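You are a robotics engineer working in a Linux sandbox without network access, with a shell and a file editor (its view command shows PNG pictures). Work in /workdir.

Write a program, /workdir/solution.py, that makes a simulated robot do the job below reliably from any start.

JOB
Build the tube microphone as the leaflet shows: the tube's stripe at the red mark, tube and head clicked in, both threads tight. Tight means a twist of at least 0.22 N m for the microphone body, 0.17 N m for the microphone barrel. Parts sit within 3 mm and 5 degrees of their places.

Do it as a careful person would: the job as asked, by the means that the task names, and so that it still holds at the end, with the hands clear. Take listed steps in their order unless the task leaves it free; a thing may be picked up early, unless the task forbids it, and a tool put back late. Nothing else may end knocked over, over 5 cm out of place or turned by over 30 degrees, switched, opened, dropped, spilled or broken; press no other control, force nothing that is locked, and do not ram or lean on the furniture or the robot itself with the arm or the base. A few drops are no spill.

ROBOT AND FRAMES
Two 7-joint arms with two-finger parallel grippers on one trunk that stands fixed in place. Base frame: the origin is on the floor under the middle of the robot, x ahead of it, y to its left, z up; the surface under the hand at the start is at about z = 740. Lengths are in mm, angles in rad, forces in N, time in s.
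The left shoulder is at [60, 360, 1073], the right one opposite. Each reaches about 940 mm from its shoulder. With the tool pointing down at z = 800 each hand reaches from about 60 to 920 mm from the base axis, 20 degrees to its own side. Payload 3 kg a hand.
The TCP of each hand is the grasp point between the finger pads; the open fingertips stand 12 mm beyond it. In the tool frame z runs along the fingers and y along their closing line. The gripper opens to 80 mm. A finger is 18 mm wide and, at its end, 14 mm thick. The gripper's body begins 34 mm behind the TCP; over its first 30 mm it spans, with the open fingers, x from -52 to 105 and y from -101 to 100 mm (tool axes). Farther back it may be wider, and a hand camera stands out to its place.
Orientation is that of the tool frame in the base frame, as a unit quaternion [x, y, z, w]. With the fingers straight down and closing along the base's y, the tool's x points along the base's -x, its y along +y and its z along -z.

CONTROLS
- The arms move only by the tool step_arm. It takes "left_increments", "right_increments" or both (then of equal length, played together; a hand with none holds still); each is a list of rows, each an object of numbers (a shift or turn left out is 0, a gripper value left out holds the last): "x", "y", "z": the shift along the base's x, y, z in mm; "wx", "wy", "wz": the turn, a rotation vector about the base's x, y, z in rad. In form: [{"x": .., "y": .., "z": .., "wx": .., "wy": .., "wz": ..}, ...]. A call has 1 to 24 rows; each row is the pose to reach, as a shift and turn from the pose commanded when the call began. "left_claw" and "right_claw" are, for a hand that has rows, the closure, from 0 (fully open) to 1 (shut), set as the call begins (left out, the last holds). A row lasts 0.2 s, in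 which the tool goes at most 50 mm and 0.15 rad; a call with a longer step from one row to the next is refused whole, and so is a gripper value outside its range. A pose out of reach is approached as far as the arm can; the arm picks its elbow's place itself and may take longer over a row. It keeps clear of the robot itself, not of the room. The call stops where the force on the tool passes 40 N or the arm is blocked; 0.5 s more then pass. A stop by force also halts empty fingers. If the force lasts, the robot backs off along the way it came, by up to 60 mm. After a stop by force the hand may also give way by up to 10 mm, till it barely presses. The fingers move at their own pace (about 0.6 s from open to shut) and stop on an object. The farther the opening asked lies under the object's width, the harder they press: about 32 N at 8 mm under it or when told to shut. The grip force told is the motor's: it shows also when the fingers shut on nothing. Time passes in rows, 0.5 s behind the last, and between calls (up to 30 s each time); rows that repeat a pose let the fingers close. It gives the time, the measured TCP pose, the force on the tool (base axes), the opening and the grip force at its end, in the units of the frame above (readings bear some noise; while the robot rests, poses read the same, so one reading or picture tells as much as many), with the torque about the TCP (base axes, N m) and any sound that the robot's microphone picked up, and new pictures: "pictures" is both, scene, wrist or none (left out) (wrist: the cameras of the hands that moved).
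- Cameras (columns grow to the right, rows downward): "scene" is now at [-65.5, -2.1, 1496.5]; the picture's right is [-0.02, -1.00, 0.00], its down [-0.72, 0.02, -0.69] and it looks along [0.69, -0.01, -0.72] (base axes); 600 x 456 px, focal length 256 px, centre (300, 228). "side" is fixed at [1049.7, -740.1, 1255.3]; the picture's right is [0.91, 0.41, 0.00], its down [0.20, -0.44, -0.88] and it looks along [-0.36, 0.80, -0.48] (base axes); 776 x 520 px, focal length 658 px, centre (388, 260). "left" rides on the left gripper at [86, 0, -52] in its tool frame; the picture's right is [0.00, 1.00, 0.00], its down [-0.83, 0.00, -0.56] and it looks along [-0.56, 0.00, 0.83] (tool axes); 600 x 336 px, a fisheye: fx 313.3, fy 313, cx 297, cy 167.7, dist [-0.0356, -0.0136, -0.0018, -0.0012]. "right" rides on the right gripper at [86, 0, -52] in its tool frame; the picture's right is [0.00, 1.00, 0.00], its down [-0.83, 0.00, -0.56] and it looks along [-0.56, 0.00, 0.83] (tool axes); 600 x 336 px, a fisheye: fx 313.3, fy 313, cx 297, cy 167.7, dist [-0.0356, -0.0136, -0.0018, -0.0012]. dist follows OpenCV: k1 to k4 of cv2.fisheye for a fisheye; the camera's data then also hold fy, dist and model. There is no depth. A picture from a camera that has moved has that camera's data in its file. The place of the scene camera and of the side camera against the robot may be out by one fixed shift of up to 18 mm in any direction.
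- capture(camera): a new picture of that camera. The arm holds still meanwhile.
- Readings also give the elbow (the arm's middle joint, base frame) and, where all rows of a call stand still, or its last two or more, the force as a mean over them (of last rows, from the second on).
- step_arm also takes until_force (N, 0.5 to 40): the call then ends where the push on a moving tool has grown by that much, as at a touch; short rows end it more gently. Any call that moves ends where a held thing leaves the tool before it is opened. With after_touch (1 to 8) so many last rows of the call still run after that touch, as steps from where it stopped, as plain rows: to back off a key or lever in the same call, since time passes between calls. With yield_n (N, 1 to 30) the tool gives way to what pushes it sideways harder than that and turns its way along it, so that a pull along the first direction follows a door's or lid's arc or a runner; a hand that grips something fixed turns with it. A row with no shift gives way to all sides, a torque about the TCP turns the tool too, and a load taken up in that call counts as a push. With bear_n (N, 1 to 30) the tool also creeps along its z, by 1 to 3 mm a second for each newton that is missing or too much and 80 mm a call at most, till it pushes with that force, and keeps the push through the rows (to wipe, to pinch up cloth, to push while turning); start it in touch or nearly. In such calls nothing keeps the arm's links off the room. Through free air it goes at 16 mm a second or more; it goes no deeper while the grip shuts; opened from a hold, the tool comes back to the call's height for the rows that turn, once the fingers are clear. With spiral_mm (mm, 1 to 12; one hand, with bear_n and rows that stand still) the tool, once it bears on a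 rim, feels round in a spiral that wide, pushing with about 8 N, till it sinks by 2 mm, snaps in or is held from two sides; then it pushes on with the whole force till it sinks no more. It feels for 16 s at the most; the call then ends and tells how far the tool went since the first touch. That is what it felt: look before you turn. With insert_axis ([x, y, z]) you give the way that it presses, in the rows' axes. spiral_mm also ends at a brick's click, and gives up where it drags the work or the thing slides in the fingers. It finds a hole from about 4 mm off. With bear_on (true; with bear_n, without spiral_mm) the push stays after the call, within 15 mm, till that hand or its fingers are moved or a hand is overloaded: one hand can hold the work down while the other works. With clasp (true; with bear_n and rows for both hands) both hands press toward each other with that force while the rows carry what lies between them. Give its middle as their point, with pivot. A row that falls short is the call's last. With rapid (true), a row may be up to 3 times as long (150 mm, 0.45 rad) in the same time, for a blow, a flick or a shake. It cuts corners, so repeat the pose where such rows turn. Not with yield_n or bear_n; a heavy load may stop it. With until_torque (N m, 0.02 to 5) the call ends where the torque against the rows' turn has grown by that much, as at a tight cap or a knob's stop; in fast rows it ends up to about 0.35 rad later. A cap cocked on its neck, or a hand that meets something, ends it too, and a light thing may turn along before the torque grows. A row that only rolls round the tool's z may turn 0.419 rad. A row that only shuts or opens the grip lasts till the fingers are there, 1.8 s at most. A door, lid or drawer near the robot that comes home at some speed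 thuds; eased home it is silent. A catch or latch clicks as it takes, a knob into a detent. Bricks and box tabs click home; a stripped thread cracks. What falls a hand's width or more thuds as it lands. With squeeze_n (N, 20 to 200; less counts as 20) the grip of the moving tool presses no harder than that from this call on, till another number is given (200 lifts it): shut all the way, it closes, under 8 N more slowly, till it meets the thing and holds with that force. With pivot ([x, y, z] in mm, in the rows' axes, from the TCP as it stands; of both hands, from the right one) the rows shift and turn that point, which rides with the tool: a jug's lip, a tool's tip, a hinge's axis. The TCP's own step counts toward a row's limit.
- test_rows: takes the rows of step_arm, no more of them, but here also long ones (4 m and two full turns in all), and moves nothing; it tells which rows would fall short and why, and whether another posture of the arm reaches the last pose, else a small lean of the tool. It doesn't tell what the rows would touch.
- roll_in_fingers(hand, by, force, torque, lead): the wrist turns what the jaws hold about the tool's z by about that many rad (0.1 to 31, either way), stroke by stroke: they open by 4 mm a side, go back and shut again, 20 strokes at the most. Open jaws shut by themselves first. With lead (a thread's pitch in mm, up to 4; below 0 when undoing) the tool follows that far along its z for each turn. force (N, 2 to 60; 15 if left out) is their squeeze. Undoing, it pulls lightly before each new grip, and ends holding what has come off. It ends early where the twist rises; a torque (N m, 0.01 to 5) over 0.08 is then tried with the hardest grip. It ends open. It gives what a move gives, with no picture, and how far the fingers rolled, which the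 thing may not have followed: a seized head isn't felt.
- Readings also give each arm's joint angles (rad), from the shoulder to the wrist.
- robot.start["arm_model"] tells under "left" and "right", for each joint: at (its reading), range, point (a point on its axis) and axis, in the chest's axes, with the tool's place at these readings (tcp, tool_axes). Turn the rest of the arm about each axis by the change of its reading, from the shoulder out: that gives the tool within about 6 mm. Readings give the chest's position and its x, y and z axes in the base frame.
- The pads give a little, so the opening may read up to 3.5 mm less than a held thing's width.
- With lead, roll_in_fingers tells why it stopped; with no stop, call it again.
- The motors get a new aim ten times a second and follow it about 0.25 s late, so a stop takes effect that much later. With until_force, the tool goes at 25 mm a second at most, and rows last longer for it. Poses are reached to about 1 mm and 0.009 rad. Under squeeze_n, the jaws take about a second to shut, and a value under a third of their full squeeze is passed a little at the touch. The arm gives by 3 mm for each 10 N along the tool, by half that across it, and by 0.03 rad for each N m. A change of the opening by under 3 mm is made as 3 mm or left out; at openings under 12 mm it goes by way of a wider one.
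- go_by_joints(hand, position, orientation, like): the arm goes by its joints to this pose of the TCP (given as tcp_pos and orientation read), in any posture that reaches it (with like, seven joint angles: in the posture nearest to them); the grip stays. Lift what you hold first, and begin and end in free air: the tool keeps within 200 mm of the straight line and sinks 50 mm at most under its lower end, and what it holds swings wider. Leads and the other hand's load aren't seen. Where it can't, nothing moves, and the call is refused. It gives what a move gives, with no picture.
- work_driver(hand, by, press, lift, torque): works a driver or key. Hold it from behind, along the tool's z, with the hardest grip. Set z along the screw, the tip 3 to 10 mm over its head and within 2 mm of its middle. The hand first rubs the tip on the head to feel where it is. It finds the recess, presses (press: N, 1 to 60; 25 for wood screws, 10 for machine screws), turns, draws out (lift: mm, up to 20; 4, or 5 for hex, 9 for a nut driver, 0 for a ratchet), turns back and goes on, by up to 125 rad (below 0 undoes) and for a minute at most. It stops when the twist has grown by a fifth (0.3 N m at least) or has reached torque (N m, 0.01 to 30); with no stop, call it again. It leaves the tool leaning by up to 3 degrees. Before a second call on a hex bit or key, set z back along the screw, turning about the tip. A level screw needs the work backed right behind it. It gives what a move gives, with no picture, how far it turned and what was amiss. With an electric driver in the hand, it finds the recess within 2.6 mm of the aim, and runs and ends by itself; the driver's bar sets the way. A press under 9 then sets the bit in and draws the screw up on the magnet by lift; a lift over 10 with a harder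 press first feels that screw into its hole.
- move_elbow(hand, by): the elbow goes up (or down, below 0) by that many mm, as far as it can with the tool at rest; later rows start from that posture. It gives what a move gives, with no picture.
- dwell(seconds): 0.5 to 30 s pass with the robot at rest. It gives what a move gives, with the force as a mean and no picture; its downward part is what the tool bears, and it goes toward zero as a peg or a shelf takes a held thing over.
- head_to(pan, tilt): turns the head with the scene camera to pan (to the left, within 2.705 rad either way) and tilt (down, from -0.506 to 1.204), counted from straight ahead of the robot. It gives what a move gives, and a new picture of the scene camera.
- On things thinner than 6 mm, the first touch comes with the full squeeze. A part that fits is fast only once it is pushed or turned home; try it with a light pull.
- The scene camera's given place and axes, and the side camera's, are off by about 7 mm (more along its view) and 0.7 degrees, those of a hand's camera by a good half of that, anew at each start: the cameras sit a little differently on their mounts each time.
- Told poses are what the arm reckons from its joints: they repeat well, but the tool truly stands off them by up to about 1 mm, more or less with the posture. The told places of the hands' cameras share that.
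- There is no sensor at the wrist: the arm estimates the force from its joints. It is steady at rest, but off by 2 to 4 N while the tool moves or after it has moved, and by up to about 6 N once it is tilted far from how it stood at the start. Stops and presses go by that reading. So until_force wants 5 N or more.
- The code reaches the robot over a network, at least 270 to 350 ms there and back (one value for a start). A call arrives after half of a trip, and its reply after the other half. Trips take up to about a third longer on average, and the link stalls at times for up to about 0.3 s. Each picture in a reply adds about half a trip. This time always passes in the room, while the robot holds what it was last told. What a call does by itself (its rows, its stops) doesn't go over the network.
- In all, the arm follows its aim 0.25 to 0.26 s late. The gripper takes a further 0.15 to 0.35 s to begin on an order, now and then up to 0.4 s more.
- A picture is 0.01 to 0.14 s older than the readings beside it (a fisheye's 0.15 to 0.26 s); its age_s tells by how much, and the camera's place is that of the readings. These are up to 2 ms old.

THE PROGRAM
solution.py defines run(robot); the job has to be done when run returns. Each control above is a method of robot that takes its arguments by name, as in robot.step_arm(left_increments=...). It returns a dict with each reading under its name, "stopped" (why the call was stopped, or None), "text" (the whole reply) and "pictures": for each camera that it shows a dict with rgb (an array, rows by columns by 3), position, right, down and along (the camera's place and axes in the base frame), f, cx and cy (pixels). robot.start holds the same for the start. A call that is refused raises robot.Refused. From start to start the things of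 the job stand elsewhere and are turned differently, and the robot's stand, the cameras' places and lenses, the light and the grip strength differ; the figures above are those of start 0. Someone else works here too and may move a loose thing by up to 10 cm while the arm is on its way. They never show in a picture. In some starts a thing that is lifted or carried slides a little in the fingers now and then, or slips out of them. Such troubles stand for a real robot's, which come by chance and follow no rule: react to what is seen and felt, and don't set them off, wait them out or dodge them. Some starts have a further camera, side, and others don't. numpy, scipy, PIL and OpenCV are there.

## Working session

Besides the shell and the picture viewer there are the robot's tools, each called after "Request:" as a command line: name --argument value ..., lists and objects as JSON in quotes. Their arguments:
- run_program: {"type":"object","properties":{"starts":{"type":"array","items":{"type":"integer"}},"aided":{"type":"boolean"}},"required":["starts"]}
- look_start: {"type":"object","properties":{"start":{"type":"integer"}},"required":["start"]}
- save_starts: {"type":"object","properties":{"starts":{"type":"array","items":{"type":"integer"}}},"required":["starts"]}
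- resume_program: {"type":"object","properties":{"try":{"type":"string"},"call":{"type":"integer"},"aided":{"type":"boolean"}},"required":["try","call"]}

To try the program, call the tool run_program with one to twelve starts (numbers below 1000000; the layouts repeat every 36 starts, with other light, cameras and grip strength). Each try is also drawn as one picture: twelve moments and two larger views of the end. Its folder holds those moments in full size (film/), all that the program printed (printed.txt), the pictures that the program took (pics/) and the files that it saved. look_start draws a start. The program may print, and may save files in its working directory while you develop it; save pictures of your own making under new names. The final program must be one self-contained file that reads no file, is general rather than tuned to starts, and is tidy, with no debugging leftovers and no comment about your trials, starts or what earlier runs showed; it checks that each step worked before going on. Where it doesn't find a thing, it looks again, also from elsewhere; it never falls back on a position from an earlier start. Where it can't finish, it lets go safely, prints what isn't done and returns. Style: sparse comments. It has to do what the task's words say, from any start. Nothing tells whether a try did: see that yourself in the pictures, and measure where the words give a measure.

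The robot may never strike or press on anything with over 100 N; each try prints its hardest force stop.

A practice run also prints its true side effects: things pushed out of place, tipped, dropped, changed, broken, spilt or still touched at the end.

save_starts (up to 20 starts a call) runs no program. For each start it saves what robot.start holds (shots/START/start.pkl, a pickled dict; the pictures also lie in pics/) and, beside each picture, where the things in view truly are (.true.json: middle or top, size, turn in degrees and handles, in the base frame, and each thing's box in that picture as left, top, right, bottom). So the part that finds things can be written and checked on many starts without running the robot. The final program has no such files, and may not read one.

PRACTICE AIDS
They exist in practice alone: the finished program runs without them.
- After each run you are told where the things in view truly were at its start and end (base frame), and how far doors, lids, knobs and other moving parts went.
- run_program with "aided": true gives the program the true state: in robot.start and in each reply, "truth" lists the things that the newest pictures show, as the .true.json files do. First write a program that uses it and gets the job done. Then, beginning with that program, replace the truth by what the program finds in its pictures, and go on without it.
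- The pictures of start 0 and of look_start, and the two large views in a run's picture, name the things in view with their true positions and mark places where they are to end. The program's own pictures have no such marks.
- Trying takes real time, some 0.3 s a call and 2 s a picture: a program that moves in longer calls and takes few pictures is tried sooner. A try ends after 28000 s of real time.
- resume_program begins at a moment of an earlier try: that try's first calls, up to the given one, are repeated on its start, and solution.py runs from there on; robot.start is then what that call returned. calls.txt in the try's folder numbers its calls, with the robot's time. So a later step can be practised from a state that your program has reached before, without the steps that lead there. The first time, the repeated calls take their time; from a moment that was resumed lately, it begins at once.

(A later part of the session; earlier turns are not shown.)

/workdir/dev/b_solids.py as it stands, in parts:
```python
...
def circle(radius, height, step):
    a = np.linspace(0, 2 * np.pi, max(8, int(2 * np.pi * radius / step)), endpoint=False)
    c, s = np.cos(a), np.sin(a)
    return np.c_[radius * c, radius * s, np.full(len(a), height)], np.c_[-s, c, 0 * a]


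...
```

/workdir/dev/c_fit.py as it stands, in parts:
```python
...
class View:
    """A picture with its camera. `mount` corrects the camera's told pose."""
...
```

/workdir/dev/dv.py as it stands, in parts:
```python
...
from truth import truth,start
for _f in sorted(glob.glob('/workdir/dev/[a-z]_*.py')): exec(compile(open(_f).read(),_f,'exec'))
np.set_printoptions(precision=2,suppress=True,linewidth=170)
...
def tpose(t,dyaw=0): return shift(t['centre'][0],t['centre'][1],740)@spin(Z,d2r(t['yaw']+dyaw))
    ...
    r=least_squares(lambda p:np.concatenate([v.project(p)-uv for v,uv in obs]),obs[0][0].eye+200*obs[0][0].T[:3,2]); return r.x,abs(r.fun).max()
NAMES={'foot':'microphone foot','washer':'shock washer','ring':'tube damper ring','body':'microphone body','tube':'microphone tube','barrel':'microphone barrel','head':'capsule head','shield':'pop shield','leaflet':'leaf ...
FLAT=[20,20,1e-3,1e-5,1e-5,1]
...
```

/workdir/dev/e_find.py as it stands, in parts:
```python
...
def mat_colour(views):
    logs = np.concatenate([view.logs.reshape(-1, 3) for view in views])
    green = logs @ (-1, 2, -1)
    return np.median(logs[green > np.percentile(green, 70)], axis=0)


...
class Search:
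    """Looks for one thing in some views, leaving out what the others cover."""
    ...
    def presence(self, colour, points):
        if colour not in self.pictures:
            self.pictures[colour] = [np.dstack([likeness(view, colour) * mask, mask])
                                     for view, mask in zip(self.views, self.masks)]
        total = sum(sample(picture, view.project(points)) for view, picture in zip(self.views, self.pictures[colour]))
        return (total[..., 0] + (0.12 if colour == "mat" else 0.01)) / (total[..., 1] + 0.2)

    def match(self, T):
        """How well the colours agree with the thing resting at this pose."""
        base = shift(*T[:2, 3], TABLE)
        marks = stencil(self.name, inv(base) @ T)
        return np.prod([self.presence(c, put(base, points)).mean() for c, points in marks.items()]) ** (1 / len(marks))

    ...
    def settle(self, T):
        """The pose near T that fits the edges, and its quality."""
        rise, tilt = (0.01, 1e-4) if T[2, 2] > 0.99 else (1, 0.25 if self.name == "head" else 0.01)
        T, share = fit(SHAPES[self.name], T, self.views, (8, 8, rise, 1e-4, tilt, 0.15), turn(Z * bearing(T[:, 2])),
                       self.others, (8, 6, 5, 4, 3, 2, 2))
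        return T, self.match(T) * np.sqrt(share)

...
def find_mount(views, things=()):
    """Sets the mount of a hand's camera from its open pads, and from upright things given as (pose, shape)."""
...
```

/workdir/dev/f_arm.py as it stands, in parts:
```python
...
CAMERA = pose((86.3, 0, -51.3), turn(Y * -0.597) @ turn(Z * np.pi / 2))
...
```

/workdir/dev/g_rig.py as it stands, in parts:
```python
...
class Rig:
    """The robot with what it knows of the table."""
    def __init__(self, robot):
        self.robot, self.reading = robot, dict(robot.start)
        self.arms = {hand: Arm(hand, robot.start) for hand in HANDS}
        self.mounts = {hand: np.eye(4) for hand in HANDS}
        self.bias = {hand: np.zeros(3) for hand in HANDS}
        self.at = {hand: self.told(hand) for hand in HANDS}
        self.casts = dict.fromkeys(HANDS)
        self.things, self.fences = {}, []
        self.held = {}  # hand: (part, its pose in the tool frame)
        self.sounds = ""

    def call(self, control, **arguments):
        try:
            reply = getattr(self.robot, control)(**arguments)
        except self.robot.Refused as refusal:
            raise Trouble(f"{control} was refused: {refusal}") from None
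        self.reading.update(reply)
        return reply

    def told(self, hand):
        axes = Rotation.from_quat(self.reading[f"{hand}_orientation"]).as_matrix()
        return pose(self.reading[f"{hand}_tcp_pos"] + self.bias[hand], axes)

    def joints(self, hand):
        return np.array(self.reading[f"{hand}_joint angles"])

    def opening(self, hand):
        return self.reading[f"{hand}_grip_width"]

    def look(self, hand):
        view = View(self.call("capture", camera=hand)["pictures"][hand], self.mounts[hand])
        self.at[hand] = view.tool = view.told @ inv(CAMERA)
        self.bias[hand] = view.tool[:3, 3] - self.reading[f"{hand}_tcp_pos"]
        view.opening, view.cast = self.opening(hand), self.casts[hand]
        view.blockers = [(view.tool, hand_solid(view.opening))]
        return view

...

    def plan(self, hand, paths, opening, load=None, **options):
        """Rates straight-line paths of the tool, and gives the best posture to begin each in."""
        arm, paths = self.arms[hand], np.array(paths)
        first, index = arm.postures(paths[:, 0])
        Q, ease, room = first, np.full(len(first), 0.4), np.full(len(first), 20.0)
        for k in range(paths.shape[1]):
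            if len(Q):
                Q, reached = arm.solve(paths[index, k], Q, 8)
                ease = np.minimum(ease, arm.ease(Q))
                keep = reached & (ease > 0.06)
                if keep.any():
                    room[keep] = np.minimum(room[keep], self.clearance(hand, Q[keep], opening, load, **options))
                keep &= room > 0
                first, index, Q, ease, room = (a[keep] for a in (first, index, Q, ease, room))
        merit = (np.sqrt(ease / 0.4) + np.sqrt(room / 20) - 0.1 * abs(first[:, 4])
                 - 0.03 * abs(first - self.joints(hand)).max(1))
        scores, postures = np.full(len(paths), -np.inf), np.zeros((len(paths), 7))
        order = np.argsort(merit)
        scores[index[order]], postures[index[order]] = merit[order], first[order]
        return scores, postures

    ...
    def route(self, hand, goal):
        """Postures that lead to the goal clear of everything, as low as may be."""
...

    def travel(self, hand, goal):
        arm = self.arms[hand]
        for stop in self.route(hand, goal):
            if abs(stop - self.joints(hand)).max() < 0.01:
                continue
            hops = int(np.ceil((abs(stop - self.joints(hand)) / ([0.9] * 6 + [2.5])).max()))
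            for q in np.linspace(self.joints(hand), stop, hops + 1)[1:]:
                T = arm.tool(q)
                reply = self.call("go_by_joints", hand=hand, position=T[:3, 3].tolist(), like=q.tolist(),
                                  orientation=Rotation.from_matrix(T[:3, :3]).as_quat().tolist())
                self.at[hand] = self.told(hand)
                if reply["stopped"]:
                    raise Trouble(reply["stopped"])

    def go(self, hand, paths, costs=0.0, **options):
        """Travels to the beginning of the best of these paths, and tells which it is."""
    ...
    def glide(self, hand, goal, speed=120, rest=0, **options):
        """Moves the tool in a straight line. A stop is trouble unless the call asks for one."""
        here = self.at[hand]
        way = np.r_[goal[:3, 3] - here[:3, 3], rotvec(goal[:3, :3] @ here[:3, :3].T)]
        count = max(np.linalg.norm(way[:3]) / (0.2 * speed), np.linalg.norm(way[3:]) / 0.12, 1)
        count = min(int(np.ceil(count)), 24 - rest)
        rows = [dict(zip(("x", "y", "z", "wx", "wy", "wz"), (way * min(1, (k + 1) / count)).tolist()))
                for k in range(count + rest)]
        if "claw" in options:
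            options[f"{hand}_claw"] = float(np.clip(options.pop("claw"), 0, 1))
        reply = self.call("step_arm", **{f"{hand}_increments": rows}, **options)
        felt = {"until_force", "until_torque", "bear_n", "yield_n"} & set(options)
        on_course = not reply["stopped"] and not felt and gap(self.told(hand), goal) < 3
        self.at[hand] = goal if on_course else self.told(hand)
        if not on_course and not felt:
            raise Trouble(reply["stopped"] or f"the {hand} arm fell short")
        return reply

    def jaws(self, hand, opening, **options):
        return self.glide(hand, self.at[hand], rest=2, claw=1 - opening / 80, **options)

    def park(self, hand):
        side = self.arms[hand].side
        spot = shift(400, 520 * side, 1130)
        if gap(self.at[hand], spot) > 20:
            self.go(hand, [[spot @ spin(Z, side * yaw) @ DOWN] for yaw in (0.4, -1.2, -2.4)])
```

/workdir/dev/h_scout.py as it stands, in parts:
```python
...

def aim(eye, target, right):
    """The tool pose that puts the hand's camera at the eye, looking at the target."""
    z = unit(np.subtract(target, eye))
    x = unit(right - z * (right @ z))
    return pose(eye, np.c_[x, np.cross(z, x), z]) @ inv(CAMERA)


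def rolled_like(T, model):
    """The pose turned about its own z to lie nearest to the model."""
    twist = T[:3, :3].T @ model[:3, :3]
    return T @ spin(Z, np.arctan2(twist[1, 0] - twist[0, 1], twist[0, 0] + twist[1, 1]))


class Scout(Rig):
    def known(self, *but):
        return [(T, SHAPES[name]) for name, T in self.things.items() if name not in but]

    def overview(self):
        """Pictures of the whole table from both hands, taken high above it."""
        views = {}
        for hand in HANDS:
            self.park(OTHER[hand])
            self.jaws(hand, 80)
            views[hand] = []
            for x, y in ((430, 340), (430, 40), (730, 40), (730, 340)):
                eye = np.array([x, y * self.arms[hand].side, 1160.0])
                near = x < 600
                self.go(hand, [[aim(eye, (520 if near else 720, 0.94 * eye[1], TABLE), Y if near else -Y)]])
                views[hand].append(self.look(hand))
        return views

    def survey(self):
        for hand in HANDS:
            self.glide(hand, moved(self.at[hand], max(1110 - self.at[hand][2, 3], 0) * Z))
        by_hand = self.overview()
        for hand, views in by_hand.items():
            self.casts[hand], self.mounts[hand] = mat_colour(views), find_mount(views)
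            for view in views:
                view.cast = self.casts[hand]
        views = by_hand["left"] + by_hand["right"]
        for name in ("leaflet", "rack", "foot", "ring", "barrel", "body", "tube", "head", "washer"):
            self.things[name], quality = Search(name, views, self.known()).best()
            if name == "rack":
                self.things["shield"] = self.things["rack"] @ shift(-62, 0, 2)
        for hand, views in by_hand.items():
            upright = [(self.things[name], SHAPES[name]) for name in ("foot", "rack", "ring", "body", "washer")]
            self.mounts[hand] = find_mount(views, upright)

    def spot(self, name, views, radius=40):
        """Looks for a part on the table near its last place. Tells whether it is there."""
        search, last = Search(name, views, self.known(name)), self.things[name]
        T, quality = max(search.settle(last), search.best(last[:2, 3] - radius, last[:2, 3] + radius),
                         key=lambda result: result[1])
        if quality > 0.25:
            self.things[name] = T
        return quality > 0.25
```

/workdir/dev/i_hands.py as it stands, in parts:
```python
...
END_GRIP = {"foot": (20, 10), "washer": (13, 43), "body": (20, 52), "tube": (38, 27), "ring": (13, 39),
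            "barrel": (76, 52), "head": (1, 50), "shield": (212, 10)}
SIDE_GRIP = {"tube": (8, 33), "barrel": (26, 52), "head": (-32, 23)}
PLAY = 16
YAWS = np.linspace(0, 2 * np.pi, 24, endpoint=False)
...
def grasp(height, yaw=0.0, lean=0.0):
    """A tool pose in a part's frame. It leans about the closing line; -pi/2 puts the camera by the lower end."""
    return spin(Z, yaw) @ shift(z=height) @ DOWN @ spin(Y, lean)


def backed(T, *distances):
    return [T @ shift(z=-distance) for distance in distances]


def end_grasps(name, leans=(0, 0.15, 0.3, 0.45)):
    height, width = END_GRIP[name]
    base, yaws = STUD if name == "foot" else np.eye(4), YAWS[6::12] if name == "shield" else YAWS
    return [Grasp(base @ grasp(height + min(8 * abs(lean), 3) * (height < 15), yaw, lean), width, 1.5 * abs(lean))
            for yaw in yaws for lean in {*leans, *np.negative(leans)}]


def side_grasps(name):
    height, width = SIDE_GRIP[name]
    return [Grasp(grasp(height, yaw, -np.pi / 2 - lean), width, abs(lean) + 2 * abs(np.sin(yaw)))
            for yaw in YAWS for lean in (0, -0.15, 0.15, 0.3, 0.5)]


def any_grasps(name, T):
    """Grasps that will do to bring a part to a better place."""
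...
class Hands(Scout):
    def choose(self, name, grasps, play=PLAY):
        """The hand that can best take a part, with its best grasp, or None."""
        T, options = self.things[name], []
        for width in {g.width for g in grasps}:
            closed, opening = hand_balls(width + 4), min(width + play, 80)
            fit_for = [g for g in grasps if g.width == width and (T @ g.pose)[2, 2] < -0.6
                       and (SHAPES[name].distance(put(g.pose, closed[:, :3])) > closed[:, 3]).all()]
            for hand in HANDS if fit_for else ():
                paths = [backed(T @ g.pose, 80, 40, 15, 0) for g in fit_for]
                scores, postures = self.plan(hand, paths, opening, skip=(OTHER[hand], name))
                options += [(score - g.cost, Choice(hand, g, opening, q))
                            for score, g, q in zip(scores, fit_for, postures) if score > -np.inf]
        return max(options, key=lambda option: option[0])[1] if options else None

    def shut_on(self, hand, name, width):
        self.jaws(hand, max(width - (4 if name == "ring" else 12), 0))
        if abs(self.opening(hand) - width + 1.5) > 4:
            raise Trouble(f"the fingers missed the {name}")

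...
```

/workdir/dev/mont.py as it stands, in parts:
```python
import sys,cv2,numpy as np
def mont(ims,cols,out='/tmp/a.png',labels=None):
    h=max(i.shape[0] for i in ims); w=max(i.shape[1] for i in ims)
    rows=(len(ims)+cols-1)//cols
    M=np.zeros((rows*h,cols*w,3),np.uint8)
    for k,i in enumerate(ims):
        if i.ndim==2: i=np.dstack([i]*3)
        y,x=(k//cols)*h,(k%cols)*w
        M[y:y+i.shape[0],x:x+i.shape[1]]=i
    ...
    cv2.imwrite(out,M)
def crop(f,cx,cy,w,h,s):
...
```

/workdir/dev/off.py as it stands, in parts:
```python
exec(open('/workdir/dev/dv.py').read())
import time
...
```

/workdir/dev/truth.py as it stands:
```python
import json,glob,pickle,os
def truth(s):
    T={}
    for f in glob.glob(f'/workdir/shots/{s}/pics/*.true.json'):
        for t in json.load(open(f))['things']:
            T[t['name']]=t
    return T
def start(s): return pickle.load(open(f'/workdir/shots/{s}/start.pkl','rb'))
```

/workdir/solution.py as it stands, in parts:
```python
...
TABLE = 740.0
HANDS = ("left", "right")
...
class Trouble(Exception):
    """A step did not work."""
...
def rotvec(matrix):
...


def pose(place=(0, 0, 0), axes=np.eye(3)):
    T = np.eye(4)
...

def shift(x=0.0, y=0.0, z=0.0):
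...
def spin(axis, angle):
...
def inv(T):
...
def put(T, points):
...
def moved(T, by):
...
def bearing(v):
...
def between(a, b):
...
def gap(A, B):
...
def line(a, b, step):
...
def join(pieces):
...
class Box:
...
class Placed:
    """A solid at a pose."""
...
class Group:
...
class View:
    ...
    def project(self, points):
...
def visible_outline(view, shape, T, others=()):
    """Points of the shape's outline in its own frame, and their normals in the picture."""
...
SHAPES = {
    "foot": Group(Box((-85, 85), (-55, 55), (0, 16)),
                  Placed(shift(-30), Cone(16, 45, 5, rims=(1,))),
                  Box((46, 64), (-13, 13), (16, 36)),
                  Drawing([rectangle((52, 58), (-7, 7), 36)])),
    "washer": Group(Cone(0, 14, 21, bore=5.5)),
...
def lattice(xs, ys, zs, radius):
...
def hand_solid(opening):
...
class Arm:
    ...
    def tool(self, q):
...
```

```bash
cd /workdir/dev; python3 - <<'E'
import re
s=open('h_scout.py').read()
head=s[:s.index('class Scout')]
head=head.replace('''def aim(''','''STATIONS = (((430, 340), (430, 40), (730, 40), (730, 340)), ((580, 480), (380, 190), (590, 190), (800, 190)))
LOOSE = ("ring", "barrel", "body", "tube", "head", "washer")


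def aim(''',1)
body='''class Scout(Rig):
    def known(self, *but):
        return [(T, SHAPES[name]) for name, T in self.things.items() if name not in but]

    def overview(self, stations):
        """Pictures of the whole table from both hands, taken high above it."""
        views = []
        for hand in HANDS:
            self.park(OTHER[hand])
            self.jaws(hand, 80)
            for x, y in stations:
                eye = np.array([x, y * self.arms[hand].side, 1160.0])
                near = x < 600
                self.go(hand, [[aim(eye, (x + 90 if near else x - 10, 0.94 * eye[1], TABLE), Y if near else -Y)]])
                views.append(self.look(hand))
            if self.casts[hand] is None:
                own = views[-len(stations):]
                self.casts[hand], self.mounts[hand] = mat_colour(own), find_mount(own)
                for view in own:
                    view.cast = self.casts[hand]
        return views

    def find(self, names):
        """Finds these things anew, from more places if need be. Gives the pictures."""
        views = []
        for stations in STATIONS:
            views += self.overview(stations)
            for name in names:
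                self.things.pop(name, None)
            for name in names:
                T, quality = Search(name, views, self.known()).best()
                if quality > 0.2:
                    self.things[name] = T
                    if name == "rack":
                        self.things["shield"] = T @ shift(-62, 0, 2)
            if all(name in self.things for name in names):
                break
        return views

    def survey(self):
        for hand in HANDS:
            self.glide(hand, moved(self.at[hand], max(1110 - self.at[hand][2, 3], 0) * Z))
        views = self.find(("leaflet", "rack", "foot", *LOOSE))
        for name in ("leaflet", "rack", "foot"):
            if name not in self.things:
                raise Trouble(f"the {name} isn't to be seen")
        upright = [(T, SHAPES[name]) for name, T in self.things.items()
                   if name in ("foot", "rack", "ring", "body", "washer") and T[2, 2] > 0.99]
        for hand in HANDS:
            self.mounts[hand] = find_mount([view for view in views if view.hand == hand], upright)
        self.fence_off(Search("foot", views, self.known()))

    def fence_off(self, search):
        """Keeps the arms out of what lies beyond the sides of the mat."""
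        for side in (-1, 1):
            ys = side * np.arange(380, 800, 10)
            ground = np.stack(np.meshgrid(np.arange(450, 900, 15), ys, [TABLE], indexing="ij"), -1)[:, :, 0]
            beyond = ys[np.median(search.presence("mat", ground), axis=0) < 0.2]
            if len(beyond):
                self.fences.append(Box((200, 1300), sorted((beyond[0] + 10 * side, 1500 * side)), (0, 1010)))

    def spot(self, name, views, radius=40):
        """Looks for a part on the table near its last place. Tells whether it is there."""
        search, last = Search(name, views, self.known(name)), self.things[name]
        T, quality = max(search.settle(last), search.best(last[:2, 3] - radius, last[:2, 3] + radius),
                         key=lambda result: result[1])
        if quality > 0.25:
            self.things[name] = T
        return quality > 0.25
'''
open('h_scout.py','w').write(head+body)

s=open('g_rig.py').read()
s=s.replace("view.opening, view.cast = self.opening(hand), self.casts[hand]","view.hand, view.opening, view.cast = hand, self.opening(hand), self.casts[hand]")
s=s.replace('''    def plan(self, hand, paths, opening, load=None, **options):''','''    def plan(self, hand, paths, opening, load=None, from_here=False, **options):''')
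s=s.replace('''        first, index = arm.postures(paths[:, 0])
''','''        first, index = arm.postures(paths[:, 0])
        if from_here:
            first, index = np.tile(self.joints(hand), (len(paths), 1)), np.arange(len(paths))
''')
s=s.replace('''    def travel(self, hand, goal):
        arm = self.arms[hand]
        for stop in self.route(hand, goal):
            if abs(stop - self.joints(hand)).max() < 0.01:
                continue
            hops = int(np.ceil((abs(stop - self.joints(hand)) / ([0.9] * 6 + [2.5])).max()))
            for q in np.linspace(self.joints(hand), stop, hops + 1)[1:]:
                T = arm.tool(q)
                reply = self.call("go_by_joints", hand=hand, position=T[:3, 3].tolist(), like=q.tolist(),
                                  orientation=Rotation.from_matrix(T[:3, :3]).as_quat().tolist())
                self.at[hand] = self.told(hand)
                if reply["stopped"]:
                    raise Trouble(reply["stopped"])
''','''    def swing(self, hand, goal):
        """Moves the joints evenly to a posture."""
        hops = int(np.ceil((abs(goal - self.joints(hand)) / ([0.9] * 6 + [2.5]) - 0.01).max()))
        for q in np.linspace(self.joints(hand), goal, hops + 1)[1:]:
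            T = self.arms[hand].tool(q)
            reply = self.call("go_by_joints", hand=hand, position=T[:3, 3].tolist(), like=q.tolist(),
                              orientation=Rotation.from_matrix(T[:3, :3]).as_quat().tolist())
            self.at[hand] = self.told(hand)
            if reply["stopped"]:
                raise Trouble(reply["stopped"])
            self.check_grip(hand)

    def check_grip(self, hand):
        if hand in self.held and self.opening(hand) < self.widths[hand] - 2.5:
            raise Trouble(f"the {self.held.pop(hand)[0]} has slipped out of the fingers")

    def travel(self, hand, goal):
        for stop in self.route(hand, goal):
            self.swing(hand, stop)
''')
s=s.replace('''        self.sounds = ""
''','''        self.widths = {}
''')
s=s.replace('''        if not on_course and not felt:
            raise''','''        self.check_grip(hand)
        if not on_course and not felt:
            raise''')
open('g_rig.py','w').write(s)

s=open('i_hands.py').read()
head=s[:s.index('    def shut_on')]
head=head.replace('''def end_grasps(name, leans=(0, 0.15, 0.3, 0.45)):''','''def end_grasps(name, leans=(0,)):''')
head=head.replace('''    def choose(self, name, grasps, play=PLAY):''','''    def choose(self, name, grasps, hands=HANDS, play=PLAY):''').replace("for hand in HANDS if fit_for","for hand in hands if fit_for")
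body='''    def best_grasp(self, name, users):
        """A grasp that gets the part by its top end into one of these hands, at once or by passing it."""
        if name == "shield":
            return self.choose(name, end_grasps(name, (0, 0.15, 0.3, 0.45)), users)
        if self.things[name][2, 2] > 0.9:
            return self.choose(name, end_grasps(name), users)
        return name in SIDE_GRIP and self.choose(name, side_grasps(name), [OTHER[hand] for hand in users])

    def sight(self, hand, name):
        view = self.look(hand)
        if name == "shield":
            self.things[name], share = fit(SHAPES[name], self.things[name], [view], (4, 4, 0.1, 0.003, 0.003, 0.02),
                                           others=self.known(name, "rack"))
            return share > 0.3
        return self.spot(name, [view])

    def close_in(self, hand, name, G, width, T):
        """Feels its way to the grasp G on a part at T, and shuts the fingers."""
        self.glide(hand, T @ G @ shift(z=-25))
        self.glide(hand, T @ G, 25, until_force=12)
        if gap(self.at[hand], T @ G) > 4:
            raise Trouble(f"the fingers met something on their way to the {name}")
        self.jaws(hand, max(width - (4 if name == "ring" else 12), 0))
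        if abs(self.opening(hand) - width + 1.5) > 4:
            raise Trouble(f"the fingers missed the {name}")
        self.held[hand], self.widths[hand] = (name, inv(G)), self.opening(hand)

    def pick(self, name, choice):
        """Grips a part, unless a close look shows that the grasp won't do."""
        hand, G, planned = choice.hand, choice.grasp.pose, self.things[name]
        self.park(OTHER[hand])
        self.jaws(hand, choice.opening)
        self.travel(hand, choice.posture)
        for distance in (80, 40):
            if not self.sight(hand, name):
                raise Trouble(f"the {name} isn't where it was")
            T = rolled_like(self.things[name], planned) if name in ROUND else self.things[name]
            path = backed(T @ G, distance, 40, 15, 0)
            if (gap(T, planned) > 15 or between(T[:3, 2], planned[:3, 2]) > 0.3
                    or self.plan(hand, [path], choice.opening, from_here=True, skip=(name,))[0][0] == -np.inf):
                return False
            self.glide(hand, path[0])
            self.glide(hand, path[1])
            planned = T
        self.close_in(hand, name, G, choice.grasp.width, T)
        del self.things[name]
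        return True

    def check_load(self, hand, view=None):
        """Finds how the part now sits in the fingers."""
        name, grip = self.held[hand]
        view = view or self.look(hand)
        T, share = fit(SHAPES[name], view.tool @ grip, [view], (2, 0.3, 2, 0.003, 0.04, 0.003), view.tool[:3, :3])
        self.held[hand] = name, inv(view.tool) @ T
        return share

    def let_go(self, hand, opening, back=60):
        name, grip = self.held.pop(hand)
        self.things[name] = self.at[hand] @ grip
        self.jaws(hand, opening)
        self.glide(hand, self.at[hand] @ shift(z=-back))

    def free_spots(self):
        """Places on the mat, the roomiest and nearest to the middle first."""
        spots = lattice(range(440, 821, 30), range(-330, 331, 30), (TABLE + 20,), 0)[:, :3]
        room = np.min([shape.distance(put(inv(T), spots + lift * Z)) for T, shape in self.known() for lift in (0, 80)], 0)
        merit = np.minimum(room, 130) - 0.15 * np.linalg.norm(spots[:, :2] - (600, 0), axis=1)
        return [shift(*spots[k, :2], TABLE) for k in np.argsort(-merit) if room[k] > 55]

    def put_down(self, hand, users=HANDS):
        """Sets the held part down where it can be taken well."""
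        self.check_load(hand)
        name, grip = self.held[hand]
        upright = name not in SIDE_GRIP
        rests = [rest @ spin(Z, roll) for rest in RESTS[name] if (rest[2, 2] > 0.9) == upright for roll in YAWS]
        rest = min(rests, key=lambda rest: (rest @ inv(grip))[2, 2])
        for spot in self.free_spots()[:40]:
            places = [spot @ spin(Z, yaw) @ rest for yaw in YAWS]
            paths = [[moved(T @ inv(grip), lift * Z) for lift in (50, 0)] for T in places]
            scores, postures = self.plan(hand, paths, self.widths[hand] + PLAY, (name, grip), skip=(OTHER[hand],))
            for k in np.argsort(-scores)[:min(4, (scores > -np.inf).sum())]:
                self.things[name] = places[k]
                handy = self.best_grasp(name, users)
                del self.things[name]
                if handy:
                    self.park(OTHER[hand])
                    self.travel(hand, postures[k])
                    self.glide(hand, moved(paths[k][1], 12 * Z))
                    self.glide(hand, moved(paths[k][1], -3 * Z), 15, until_force=6)
                    self.let_go(hand, min(self.widths[hand] + PLAY, 80))
                    return
        raise Trouble(f"there is no room to set the {name} down")

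    def meet(self, holder, own, theirs, opening):
        """Slants the held part between the hands, and brings the other one before the grasp `theirs`."""
        other = OTHER[holder]
        name, grip = self.held[holder]
        grip = rolled_like(grip, inv(own))
        self.held[holder] = name, grip
        side = self.arms[holder if own[2, 2] < -0.7 else other].side
        sites = np.array([shift(x, y, z) @ spin(Z, yaw + side * np.pi / 2) @ spin(Y, np.pi / 4) @ shift(z=-END_GRIP[name][0])
                          for x in range(450, 751, 60) for y in range(-200, 201, 100) for z in (860, 900, 950)
                          for yaw in (-0.5, 0, 0.5)])
        holding, first = self.plan(holder, [backed(T @ inv(grip), 0, 50, 100) for T in sites], 60, (name, grip), skip=(other,))
        coming, _ = self.plan(other, [backed(T @ theirs, 80, 40, 0) for T in sites], opening, skip=(holder,))
        merit = holding + coming - sites[:, 2, 3] / 150
        for k in np.argsort(-merit)[:min(12, (merit > -np.inf).sum())]:
            if self.plan(other, [backed(sites[k] @ theirs, 80, 40, 0)], opening, partner=first[k], skip=(name,))[0][0] > -np.inf:
                self.park(other)
                self.travel(holder, first[k])
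                self.jaws(other, opening)
                self.check_load(holder)
                self.go(other, [backed(self.at[holder] @ self.held[holder][1] @ theirs, 80, 40, 0)], skip=(name,))
                return
        raise Trouble(f"there is no room for both hands at the {name}")

    def watch(self, holder):
        """The other hand's picture of the held part, and the part's pose in it."""
        name, grip = self.held[holder]
        view = self.look(OTHER[holder])
        view.blockers.append((self.at[holder], hand_solid(self.opening(holder))))
        T, share = fit(SHAPES[name], self.at[holder] @ grip, [view], (2, 2, 2, 0.003, 0.03, 0.003), self.at[holder][:3, :3])
        return view, T

    def hand_over(self, giver):
        """Passes a part held from its side to the other hand, which takes it by its top end."""
        taker, name = OTHER[giver], self.held[giver][0]
        height, width = END_GRIP[name]
        G = grasp(height, np.pi)
        self.meet(giver, grasp(SIDE_GRIP[name][0], 0, -np.pi / 2), G, width + PLAY)
        for _ in range(2):
            _, T = self.watch(giver)
            self.glide(taker, T @ G @ shift(z=-50))
        self.close_in(taker, name, G, width, T)
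        del self.held[giver]
        self.jaws(giver, 80)
        self.glide(giver, self.at[giver] @ shift(z=-80))
        return taker

    def take(self, name, users=HANDS):
        """Gets a part by its top end into one of these hands, and tells which."""
        for _ in range(8):
            if name not in self.things:
                raise Trouble(f"the {name} isn't to be seen")
            best = choice = self.best_grasp(name, users)
            for play in (PLAY, 8):
                if not choice and name in ROUND:
                    choice = self.choose(name, any_grasps(name, self.things[name]), HANDS, play)
            if not choice:
                break
            if not self.pick(name, choice):
                continue
            hand = choice.hand
            self.glide(hand, moved(self.at[hand], 40 * Z), 60)
            if not best:
                self.put_down(hand, users)
            else:
                return hand if choice.grasp.pose[2, 2] < -0.7 else self.hand_over(hand)
        raise Trouble(f"no hand can take the {name}")
'''
open('i_hands.py','w').write(head+body)
E
cat > j_build.py <<'E'


# ---------------------------------------------------------------- building

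# What each part sits on, where, and how far above that it enters.
SEATS = {"washer": ("foot", STUD, 28), "body": ("foot", STUD @ shift(z=14), 14), "tube": ("body", shift(z=48), 14),
         "ring": ("tube", shift(z=16), 42), "barrel": ("body", shift(z=26), 80), "head": ("barrel", shift(z=140.4), 10),
         "shield": ("foot", SLOT @ shift(z=-18), 18)}
TWIST = {"body": 0.35, "barrel": 0.27}


class Builder(Hands):
    def __init__(self, robot):
        super().__init__(robot)
        self.built, self.users = ["foot"], HANDS

    def seat(self, name):
        base, offset, _ = SEATS[name]
        return self.things[base] @ offset

    def sight_work(self, view, others=()):
        """Moves what is built to where the picture shows it."""
        foot = self.things["foot"]
        work = Group(*[Placed(inv(foot) @ self.things[name], solid) for name in self.built for solid in SHAPES[name].solids])
        T, share = fit(work, foot, [view], (3, 3, 0.3, 1e-4, 1e-4, 0.02), others=[*others, *self.known(*self.built)])
        for name in self.built:
            self.things[name] = T @ inv(foot) @ self.things[name]
        return share

    def set_on(self, hand):
        """Lines the held part up over its seat, and lowers it till it bears on something."""
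        name, grip = self.held[hand]
        entry = SEATS[name][2]
        yaws = {"tube": (0,), "shield": (0, np.pi)}.get(name, YAWS)
        goal = lambda yaw, lift: moved(self.seat(name) @ spin(Z, yaw) @ inv(self.held[hand][1]), lift * Z)
        self.park(OTHER[hand])
        paths = [[goal(yaw, lift) for lift in (entry + 30, entry, 0)] for yaw in yaws]
        scores, postures = self.plan(hand, paths, self.widths[hand] + PLAY, skip=(name,))
        if scores.max() == -np.inf:
            raise Trouble(f"the {hand} arm can't set the {name} on")
        yaw = yaws[scores.argmax()]
        self.travel(hand, postures[scores.argmax()])
        for lift in (entry + 12, entry + 5, entry + 5):
            view = self.look(hand)
            self.check_load(hand, view)
            self.sight_work(view, [(view.tool @ self.held[hand][1], SHAPES[name])])
            self.glide(hand, goal(yaw, lift), 40)
        self.glide(hand, goal(yaw, -2), 15, until_force=7)
        return self.height(hand)

    def height(self, hand):
        """How far the held part is above its seat."""
        name, grip = self.held[hand]
        return (self.told(hand) @ grip)[2, 3] - self.seat(name)[2, 3]

    def feel_in(self, hand, force):
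        return self.glide(hand, self.at[hand], rest=2, bear_n=force, spiral_mm=3, insert_axis=[0, 0, -1])
E
cat > z_debug.py <<'E'


# ================================================================ DEBUG (dev only)
import pickle, time, re, copy
np.set_printoptions(precision=2, suppress=True, linewidth=200)
DBG = dict(n=0, views=[], log=None, truth={}, t0=time.time())
def dlog(*a):
    if DBG['log'] is None: DBG['log'] = open('log.txt', 'w')
    print(f"[{DBG['n']}]", *a, file=DBG['log'], flush=True)
_call = Rig.call
def _dcall(self, control, **k):
    r = _call(self, control, **k)
    DBG['n'] += 1
    hand = k.get('hand') or k.get('camera') or ('left' if 'left_increments' in k else 'right')
    opts = {a: (round(b, 2) if isinstance(b, float) else b) for a, b in k.items() if not a.endswith('increments') and a not in ('position', 'like', 'orientation', 'hand', 'camera')}
    rows = k.get(hand + '_increments')
    way = np.array([rows[-1].get(c, 0) for c in ('x', 'y', 'z', 'wx', 'wy', 'wz')]) if rows else ''
    extra = [l for l in r['text'].split('\n') if not re.match(r'(left_|right_|time_s|chest|head pan)', l)] if control != 'capture' else []
    g = self.reading
    dlog(f"t{g['time_s']:.0f}", control, hand, way, opts, '->', np.array(g[hand + '_tcp_pos']), 'F', np.array(g[hand + '_ft_force']), 'M', np.array(g[hand + '_moment']), 'w', g[hand + '_grip_width'], g[hand + '_finger_force'], ' '.join(extra))
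    for t in r.get('truth', ()):
        DBG['truth'][t['name']] = t
    return r
Rig.call = _dcall
_look = Rig.look
def _dlook(self, hand):
    v = _look(self, hand)
    v.n, v.fits = DBG['n'], []
    DBG['views'].append(dict(n=v.n, hand=hand, picture=v.picture, mount=v.mount, opening=v.opening, cast=v.cast, fits=v.fits,
                             things=dict(self.things), held=dict(self.held), at=dict(self.at), truth=dict(DBG['truth'])))
    return v
Rig.look = _dlook
_fit = fit
def fit(shape, T, views, freedom, axes=np.eye(3), others=(), *a, **k):
    R, share = _fit(shape, T, views, freedom, axes, others, *a, **k)
    if len(views) == 1 and hasattr(views[0], 'fits'):
        name = next((n for n, s in SHAPES.items() if s is shape), 'group')
        v = views[0]
        v.fits.append((name, R, share, v.project(put(R, visible_outline(v, shape, R, others)[0])), __import__('sys')._getframe(1).f_code.co_name))
        if v.fits[-1][-1] != 'settle':
            dlog('   fit', name, v.fits[-1][-1], f'{share:.2f}', 'at', R[:3, 3], 'moved', (R[:3, 3] - T[:3, 3]) @ axes, np.degrees(rotvec(R[:3, :3] @ T[:3, :3].T) @ axes))
    return R, share
def _wrap(cls, name, show=lambda self, r, a: ''):
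    f = getattr(cls, name)
    def g(self, *a, **k):
        r = f(self, *a, **k)
        dlog('  ', name, *[x for x in a if isinstance(x, str)], show(self, r, a))
        return r
    setattr(cls, name, g)
_P = lambda T: f"{T[:3, 3]} hd {np.degrees(bearing(T[:, 2 if T[2, 2] < .99 else 0])):.0f} tilt {np.degrees(np.arccos(np.clip(T[2, 2], -1, 1))):.0f}"
_wrap(Search, 'best', lambda s, r, a: f'{s.name} q {r[1]:.2f} {_P(r[0])}')
_wrap(Scout, 'spot', lambda s, r, a: f'{r} {_P(s.things[a[0]])}')
_wrap(Hands, 'choose', lambda s, r, a: r and f'{r.hand} w{r.grasp.width} cost {r.grasp.cost:.2f}')
def checkpoint(job, tag):
    dlog('CHECKPOINT', tag)
    pickle.dump({k: v for k, v in job.__dict__.items() if k not in ('robot', 'reading', 'fences')} | dict(n=DBG['n'], fence_ends=[b.ends for b in job.fences], reading={k: v for k, v in job.reading.items() if k != 'pictures'}, arms=None, model={k: job.reading.get(k) for k in ('arm_model', 'chest position')}), open(f'cp_{DBG["n"]}_{tag}.pkl', 'wb'))
def restore(robot, cls, blob):
    import base64
    st = pickle.loads(base64.b64decode(blob))
    robot.start.update({k: v for k, v in st['model'].items() if k not in robot.start})
    job = cls(robot); DBG['n'] = st.pop('n')
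    job.fences = [Box(*e) for e in st.pop('fence_ends')]
    for k in ('arms', 'model', 'reading'): st.pop(k)
    job.__dict__.update(st)
    return job
def dump():
    for d in DBG['views']:
        d['picture'] = dict(d['picture'])
        d['picture']['rgb'] = cv2.imencode('.png', d['picture']['rgb'])[1]
    pickle.dump(DBG['views'], open('views.pkl', 'wb'))
    print('calls', DBG['n'], 'real', round(time.time() - DBG['t0']))
E
cat > main_a.py <<'E'
def run(robot):
    job=Builder(robot)
    try:
        job.survey(); checkpoint(job,'survey')
        for name in ('washer','body'):
            hand=job.take(name); checkpoint(job,'took_'+name)
            h=job.set_on(hand); dlog('height',h); checkpoint(job,'set_'+name)
            if name=='washer':
                if h>3:
                    job.feel_in(hand,10); dlog('height',job.height(hand))
                job.let_go(hand,60); job.built.append(name); job.look(hand)
            else:
                job.look(hand)
                for k in range(3):
                    job.call('roll_in_fingers',hand=hand,by=6.28,force=15,torque=0.35,lead=2.0); job.at[hand]=job.told(hand); job.look(hand)
    except Trouble as e:
        print('TROUBLE',e)
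    finally: dump()
E
cat > build.sh <<'E'
#!/bin/bash
# usage: build.sh main.py   (with debug layer);  build.sh  (final)
cd /workdir
if [ -n "$1" ]; then cat dev/[a-y]_*.py dev/z_debug.py "$@" > solution.py; else cat dev/[a-y]_*.py > solution.py; fi
python3 -m py_compile solution.py
E
sed -i 's#\[a-z\]_\*.py#[a-y]_*.py#' dv.py
cd /workdir; dev/build.sh dev/main_a.py; python3 - <<'E'
exec(open('/workdir/dev/dv.py').read())
for s in range(36):
    t=truth(s); F=tpose(t['microphone foot']); p=put(F@STUD,[0,0,0]); L=tpose(t['leaflet'])
    d=[round(np.hypot(p[0]-60,p[1]-y)) for y in(360,-360)]
    print(s,d,round(float(SHAPES['leaflet'].distance(put(inv(L),line(p+50*Z,p+280*Z,10))).min())),end=' | ')
E
```

```text
0 [812, 843] 358 | 1 [798, 814] 327 | 2 [714, 559] 124 | 3 [1031, 828] 418 | 4 [767, 868] 332 | Traceback (most recent call last):
  File "<stdin>", line 3, in <module>
KeyError: 'leaflet'
```

```bash
cd /workdir; python3 - <<'E'
exec(open('/workdir/dev/dv.py').read())
for s in range(36):
    t=truth(s); F=tpose(t['microphone foot']); p=put(F@STUD,[0,0,0]); L=tpose(t['leaflet']) if 'leaflet' in t else shift(9999)
    d=[round(np.hypot(p[0]-60,p[1]-y)) for y in(360,-360)]
    print(s,d,min(999,round(float(SHAPES['leaflet'].distance(put(inv(L),line(p+50*Z,p+280*Z,10))).min()))),end=' | ')
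E
```

```text
0 [812, 843] 358 | 1 [798, 814] 327 | 2 [714, 559] 124 | 3 [1031, 828] 418 | 4 [767, 868] 332 | 5 [667, 475] 999 | 6 [653, 727] 186 | 7 [691, 649] 157 | 8 [686, 523] 307 | 9 [779, 807] 308 | 10 [743, 720] 198 | 11 [585, 603] 312 | 12 [647, 391] 378 | 13 [689, 700] 114 | 14 [744, 881] 330 | 15 [786, 1003] 390 | 16 [853, 738] 310 | 17 [696, 699] 176 | 18 [714, 743] 999 | 19 [727, 752] 257 | 20 [827, 884] 382 | 21 [789, 759] 269 | 22 [577, 612] 297 | 23 [816, 782] 272 | 24 [900, 721] 269 | 25 [519, 614] 367 | 26 [772, 864] 318 | 27 [434, 590] 373 | 28 [751, 670] 206 | 29 [805, 706] 98 | 30 [718, 782] 265 | 31 [589, 665] 130 | 32 [770, 880] 226 | 33 [648, 684] 157 | 34 [765, 653] 999 | 35 [879, 748] 329 | 
```

Request:
run_program --starts '[83,97]' --aided true

```text
start 83: the program ran to its end; ended at 122 s after 71 calls; force stops 0; side effects: none; picture: runs/010_start83/film.png
truly, at the start (base frame, mm): microphone foot middle [561.0, 23.0, 762.0], turned 16.0 degrees; shock washer middle [563.0, 390.0, 747.0], turned 122.0 degrees; tube damper ring middle [429.0, -233.0, 746.0], turned 4.0 degrees; pop shield middle [710.0, -382.0, 852.0], turned -90.0 degrees; microphone body middle [743.0, -107.0, 764.0], turned 48.0 degrees; microphone tube middle [570.0, -175.0, 756.0], turned -103.0 degrees; microphone barrel middle [783.0, 238.0, 766.0], turned 54.0 degrees; capsule head middle [634.0, -312.0, 765.0], turned 100.0 degrees
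truly, at the end (base frame, mm): microphone foot middle [561.0, 23.0, 762.0], turned 16.0 degrees; shock washer middle [532.0, 15.0, 766.0], turned 48.0 degrees; tube damper ring middle [429.0, -233.0, 746.0], turned 4.0 degrees; pop shield middle [710.0, -382.0, 852.0], turned -90.0 degrees; microphone body middle [743.0, -107.0, 764.0], turned 48.0 degrees; microphone tube middle [570.0, -175.0, 756.0], turned -103.0 degrees; microphone barrel middle [783.0, 238.0, 766.0], turned 54.0 degrees; capsule head middle [634.0, -312.0, 765.0], turned 100.0 degrees; leaflet middle [926.0, -75.0, 873.0], turned -96.0 degrees
TROUBLE the body isn't where it was
calls 71 real 103

start 97: the program ran to its end; ended at 134 s after 72 calls; force stops 0; side effects: none; picture: runs/010_start97/film.png
truly, at the start (base frame, mm): microphone foot middle [492.0, 45.0, 762.0], turned -94.0 degrees; shock washer middle [771.0, 12.0, 747.0], turned -133.0 degrees; tube damper ring middle [725.0, -124.0, 746.0], turned -177.0 degrees; pop shield middle [760.0, -432.0, 852.0], turned -90.0 degrees; microphone body middle [650.0, 113.0, 764.0], turned -174.0 degrees; microphone tube middle [686.0, -250.0, 756.0], turned 146.0 degrees; microphone barrel middle [685.0, -34.0, 766.0], turned -88.0 degrees; capsule head middle [897.0, -312.0, 760.0], turned 160.0 degrees; leaflet middle [950.0, 37.0, 873.0], turned -95.0 degrees
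truly, at the end (base frame, mm): microphone foot middle [492.0, 45.0, 762.0], turned -94.0 degrees; shock washer middle [494.0, 75.0, 766.0], turned 174.0 degrees; tube damper ring middle [725.0, -124.0, 746.0], turned -177.0 degrees; pop shield middle [760.0, -432.0, 852.0], turned -90.0 degrees; microphone body middle [650.0, 113.0, 764.0], turned -174.0 degrees; microphone tube middle [686.0, -250.0, 756.0], turned 146.0 degrees; microphone barrel middle [685.0, -34.0, 766.0], turned -88.0 degrees; capsule head middle [897.0, -312.0, 760.0], turned 160.0 degrees; leaflet middle [950.0, 37.0, 873.0], turned -95.0 degrees
TROUBLE the body isn't where it was
calls 72 real 117
```

```bash
cd /workdir; grep -v "go_by_joints" runs/010_start83/log.txt | cut -c1-330 | tail -n +14
```

```text
[35]    best rack q 0.48 [ 710.78 -320.44  740.  ] hd 90 tilt 0
[35]    best foot q 0.57 [559.81  22.99 740.  ] hd 16 tilt 0
[35]    best ring q 0.52 [ 429.05 -232.52  740.  ] hd 0 tilt 0
[35]    best barrel q 0.40 [756.66 196.92 766.5 ] hd 55 tilt 90
[35]    best body q 0.45 [ 744.05 -107.59  740.  ] hd -1 tilt 0
[35]    best tube q 0.45 [ 590.77 -171.6   757.73] hd -169 tilt 96
[35]    best head q 0.46 [ 636.19 -323.85  764.4 ] hd -81 tilt 89
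[35]    best washer q 0.61 [563.11 391.74 740.  ] hd -0 tilt 0
[35] CHECKPOINT survey
[35]    choose washer left w43 cost 0.00
[39] t76 step_arm left [0. 0. 0. 0. 0. 0.] {'left_claw': 0.26} -> [ 400.   519.9 1129.8] F [ 0.7 -0.6 -0.5] M [0.08 0.17 0.01] w 58.9 0.1 left joints allow a turn about the tool's z of: [1.745, -5.934]
[42] t80 capture left  {} -> [562.8 391.5 832.3] F [ 0.7 -0.5  1. ] M [0.03 0.09 0.1 ] w 58.9 0.0 
[42]    best washer q 0.48 [562.16 390.85 740.  ] hd 0 tilt 0
[42]    spot washer True [562.43 390.69 740.  ] hd 0 tilt 0
[43] t82 step_arm left [ 0.22 -1.35  0.4  -0.   -0.    0.  ] {} -> [563.  390.2 833.3] F [ 0.7 -0.2  0.6] M [-0.01  0.11  0.15] w 58.9 0.2 left joints allow a turn about the tool's z of: [1.92, -5.236]
[44] t83 step_arm left [ -0.  -0. -40.   0.   0.   0.] {} -> [563.3 390.3 793. ] F [0.3 0.1 0.7] M [0.07 0.05 0.1 ] w 58.9 0.1 left joints allow a turn about the tool's z of: [1.92, -5.236]
[45] t83 capture left  {} -> [563.3 390.3 793. ] F [0.3 0.1 0.7] M [0.07 0.05 0.1 ] w 58.9 0.1 
[45]    best washer q 0.30 [560.28 390.65 740.  ] hd -0 tilt 0
[45]    spot washer True [562.36 390.67 740.  ] hd 0 tilt 0
[46] t84 step_arm left [-0.56 -0.18 -0.08 -0.   -0.    0.  ] {} -> [563.2 390.2 793.3] F [ 0.3 -0.1  0.7] M [0.08 0.03 0.09] w 58.9 0.1 left joints allow a turn about the tool's z of: [1.92, -5.236]
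[47] t85 step_arm left [0. 0. 0. 0. 0. 0.] {} -> [563.2 390.2 793.2] F [ 0.3 -0.1  0.7] M [0.1  0.05 0.1 ] w 58.9 0.0 left joints allow a turn about the tool's z of: [1.92, -5.236]
[48] t86 step_arm left [ -0.  -0. -15.   0.   0.   0.] {} -> [562.1 390.1 778.5] F [ 0.6 -0.1  0.3] M [0.06 0.05 0.08] w 58.9 0.1 left joints allow a turn about the tool's z of: [1.92, -5.236]
[49] t88 step_arm left [ -0.  -0. -25.   0.   0.   0.] {'until_force': 12} -> [563.3 390.5 753.6] F [-0.3 -0.1  0.9] M [ 0.1  -0.01  0.08] w 58.9 0.0 left joints allow a turn about the tool's z of: [1.92, -5.236]
[50] t90 step_arm left [0. 0. 0. 0. 0. 0.] {'left_claw': 0.61} -> [563.1 390.4 753.6] F [-0.3 -0.1  0.9] M [ 0.1  -0.01  0.08] w 41.2 38.9 left joints allow a turn about the tool's z of: [1.92, -5.236]
[51] t92 step_arm left [ 0.  0. 40.  0.  0.  0.] {} -> [562.6 390.4 793.7] F [-0.1 -1.1 -0.2] M [ 0.11 -0.05 -0.03] w 41.2 39.2 left joints allow a turn about the tool's z of: [1.92, -5.236]
[51] CHECKPOINT took_washer
[54] t95 capture left  {} -> [530.8  14.6 826.9] F [ 0.2  0.1 -0.3] M [-0.01 -0.01  0.06] w 41.2 38.5 
[54]    fit washer check_load 0.76 at [529.35  15.26 813.43] moved [-0.99  0.07  0.61] [-0.   -0.03 -0.  ]
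[54]    fit group sight_work 0.81 at [559.48  23.83 740.46] moved [-0.33  0.84  0.46] [0.   0.   0.34]
[55] t97 step_arm left [  1.4    0.14 -16.97  -0.     0.     0.01] {} -> [532.   14.5 810. ] F [-0.1  0.5 -0.1] M [-0.05 -0.07  0.09] w 41.2 38.7 left joints allow a turn about the tool's z of: [1.222, -5.76]
[56] t97 capture left  {} -> [532.   14.5 810. ] F [-0.1  0.5 -0.1] M [-0.05 -0.07  0.09] w 41.2 38.7 
[56]    fit washer check_load 0.69 at [530.6   15.64 796.54] moved [-0.16  0.06  0.06] [ 0.02 -0.19  0.  ]
[56]    fit group sight_work 0.79 at [559.67  24.07 740.84] moved [0.19 0.25 0.38] [ 0. -0.  0.]
[57] t99 step_arm left [ 0.19  0.05 -6.69 -0.   -0.01 -0.  ] {} -> [532.3  14.5 802.5] F [ 0.4  0.3 -0.3] M [-0.01 -0.05  0.05] w 41.2 39.1 left joints allow a turn about the tool's z of: [1.222, -5.76]
[58] t99 capture left  {} -> [532.3  14.5 802.5] F [ 0.4  0.3 -0.3] M [-0.01 -0.05  0.05] w 41.2 39.1 
[58]    fit washer check_load 0.66 at [530.91  15.03 789.15] moved [ 0.29  0.05 -0.12] [0.03 0.13 0.  ]
[58]    fit group sight_work 0.81 at [559.69  23.86 740.87] moved [ 0.02 -0.21  0.03] [ 0.   -0.   -0.07]
[59] t101 step_arm left [ 0.05  0.35  0.72  0.    0.   -0.  ] {} -> [532.2  15.7 803.8] F [ 0.2  0.4 -0.2] M [ 0.01 -0.09  0.02] w 41.2 39.3 left joints allow a turn about the tool's z of: [1.222, -5.76]
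[60] t104 step_arm left [  0.   0. -35.   0.   0.   0.] {'until_force': 7} -> [532.5  14.9 772.4] F [-1.  -0.3  1.8] M [ 0.13 -0.07  0.  ] w 41.2 38.7 left joints allow a turn about the tool's z of: [1.222, -5.76] stopped in row 12 (left hand): the force on the tool changed by as much as was asked; the commanded pose now lies on
[60] height 2.1878873849477714
[60] CHECKPOINT set_washer
[61] t106 step_arm left [0. 0. 0. 0. 0. 0.] {'left_claw': 0.25} -> [532.5  14.9 772.4] F [-0.7 -0.6  1.7] M [ 0.13 -0.04  0.01] w 60.3 0.1 left joints allow a turn about the tool's z of: [1.222, -5.76]
[62] t107 step_arm left [ 0.23 -0.06 60.    0.    0.    0.  ] {} -> [532.5  15.5 832.3] F [-0.2  0.6 -0.4] M [-0.01 -0.02  0.07] w 60.3 0.1 left joints allow a turn about the tool's z of: [1.222, -5.76]
[63] t107 capture left  {} -> [532.5  15.5 832.3] F [-0.2  0.6 -0.4] M [-0.01 -0.02  0.07] w 60.3 0.1 
[63]    choose body right w52 cost 0.00
[67] t116 step_arm right [0. 0. 0. 0. 0. 0.] {'right_claw': 0.15} -> [ 399.6 -519.8 1130.1] F [ 0.  -1.3  0.9] M [ 0.15  0.12 -0.07] w 67.9 0.0 right joints allow a turn about the tool's z of: [5.934, -1.745]
[71] t121 capture right  {} -> [ 744.3 -107.9  840.3] F [ 0.4 -1.7  1.8] M [ 0.06 -0.02  0.13] w 67.9 0.1 
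[71]    best body q 0.10 [ 744.4  -111.58  740.  ] hd -1 tilt 0
[71]    spot body False [ 744.05 -107.59  740.  ] hd -1 tilt 0
```

```bash
cd /workdir; cat > dev/sv.py <<'E'
"""sv.py run_dir n1 n2 ... : show logged views with fits. n:x0,y0,x1,y1 crops"""
exec(open('/workdir/dev/dv.py').read())
def load(run):
    run=sorted(glob.glob(f'/workdir/runs/*{run}'))[-1]; out={}
    for d in pickle.load(open(run+'/views.pkl','rb')):
        d['picture']['rgb']=cv2.imdecode(d['picture']['rgb'],1)
        v=View(d['picture'],d['mount']); v.tool=v.told@inv(CAMERA); v.blockers=[(v.tool,hand_solid(d['opening']))]
        v.__dict__.update({k:d[k] for k in('n','hand','opening','cast','fits','things','held','at','truth')}); out[d['n']]=v
    return out
def show(v,box=None,s=1,fits=True,gamma=0.7):
    im=(255*(v.picture['rgb'][...,::-1]/255)**gamma).astype('uint8')
    x0,y0,x1,y1=box or (0,0,*v.size)
    im=cv2.resize(im[y0:y1,x0:x1],None,fx=s,fy=s,interpolation=cv2.INTER_CUBIC)
    last={}
    for f in v.fits if fits else ():
        k=f[0],f[4]
        if f[4]!='settle' or k not in last or f[2]>last[k][2]: last[k]=f
    for i,f in enumerate(last.values()):
        for u in f[3]: cv2.circle(im,tuple(int(k) for k in ((u-(x0,y0)+.5)*s-.5)*16),10,[(0,255,255),(255,0,255),(255,255,0)][i%3],-1,cv2.LINE_AA,4)
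    return im
if __name__=='__main__':
    ims=[];lab=[];box=None;s=1;cols=2;fits=True
    for a in sys.argv[1:]:
        if a.startswith('r'): V=load('start'+a[1:] if '_' not in a else a[1:])
        elif a.startswith('b'): box=tuple(map(int,a[1:].split(','))) if a[1:] else None
        elif a.startswith('s'): s=float(a[1:])
        elif a.startswith('c'): cols=int(a[1:])
        elif a=='n': fits=not fits
        else: ims.append(show(V[int(a)],box,s,fits)); lab.append(a)
    mont(ims,cols,labels=lab)
E
python3 - <<'E'
__name__='x'
exec(open('/workdir/dev/sv.py').read())
print(list(load('start83')),list(load('start97')))
E
```

```text
[7, 11, 15, 18, 24, 28, 32, 35, 42, 45, 54, 56, 58, 63, 71] [7, 11, 15, 18, 24, 27, 31, 34, 42, 45, 55, 57, 59, 65, 69, 72]
```

```bash
cd /workdir; python3 dev/sv.py r83 45 58 63 71 && echo ok
```

```text
ok
```

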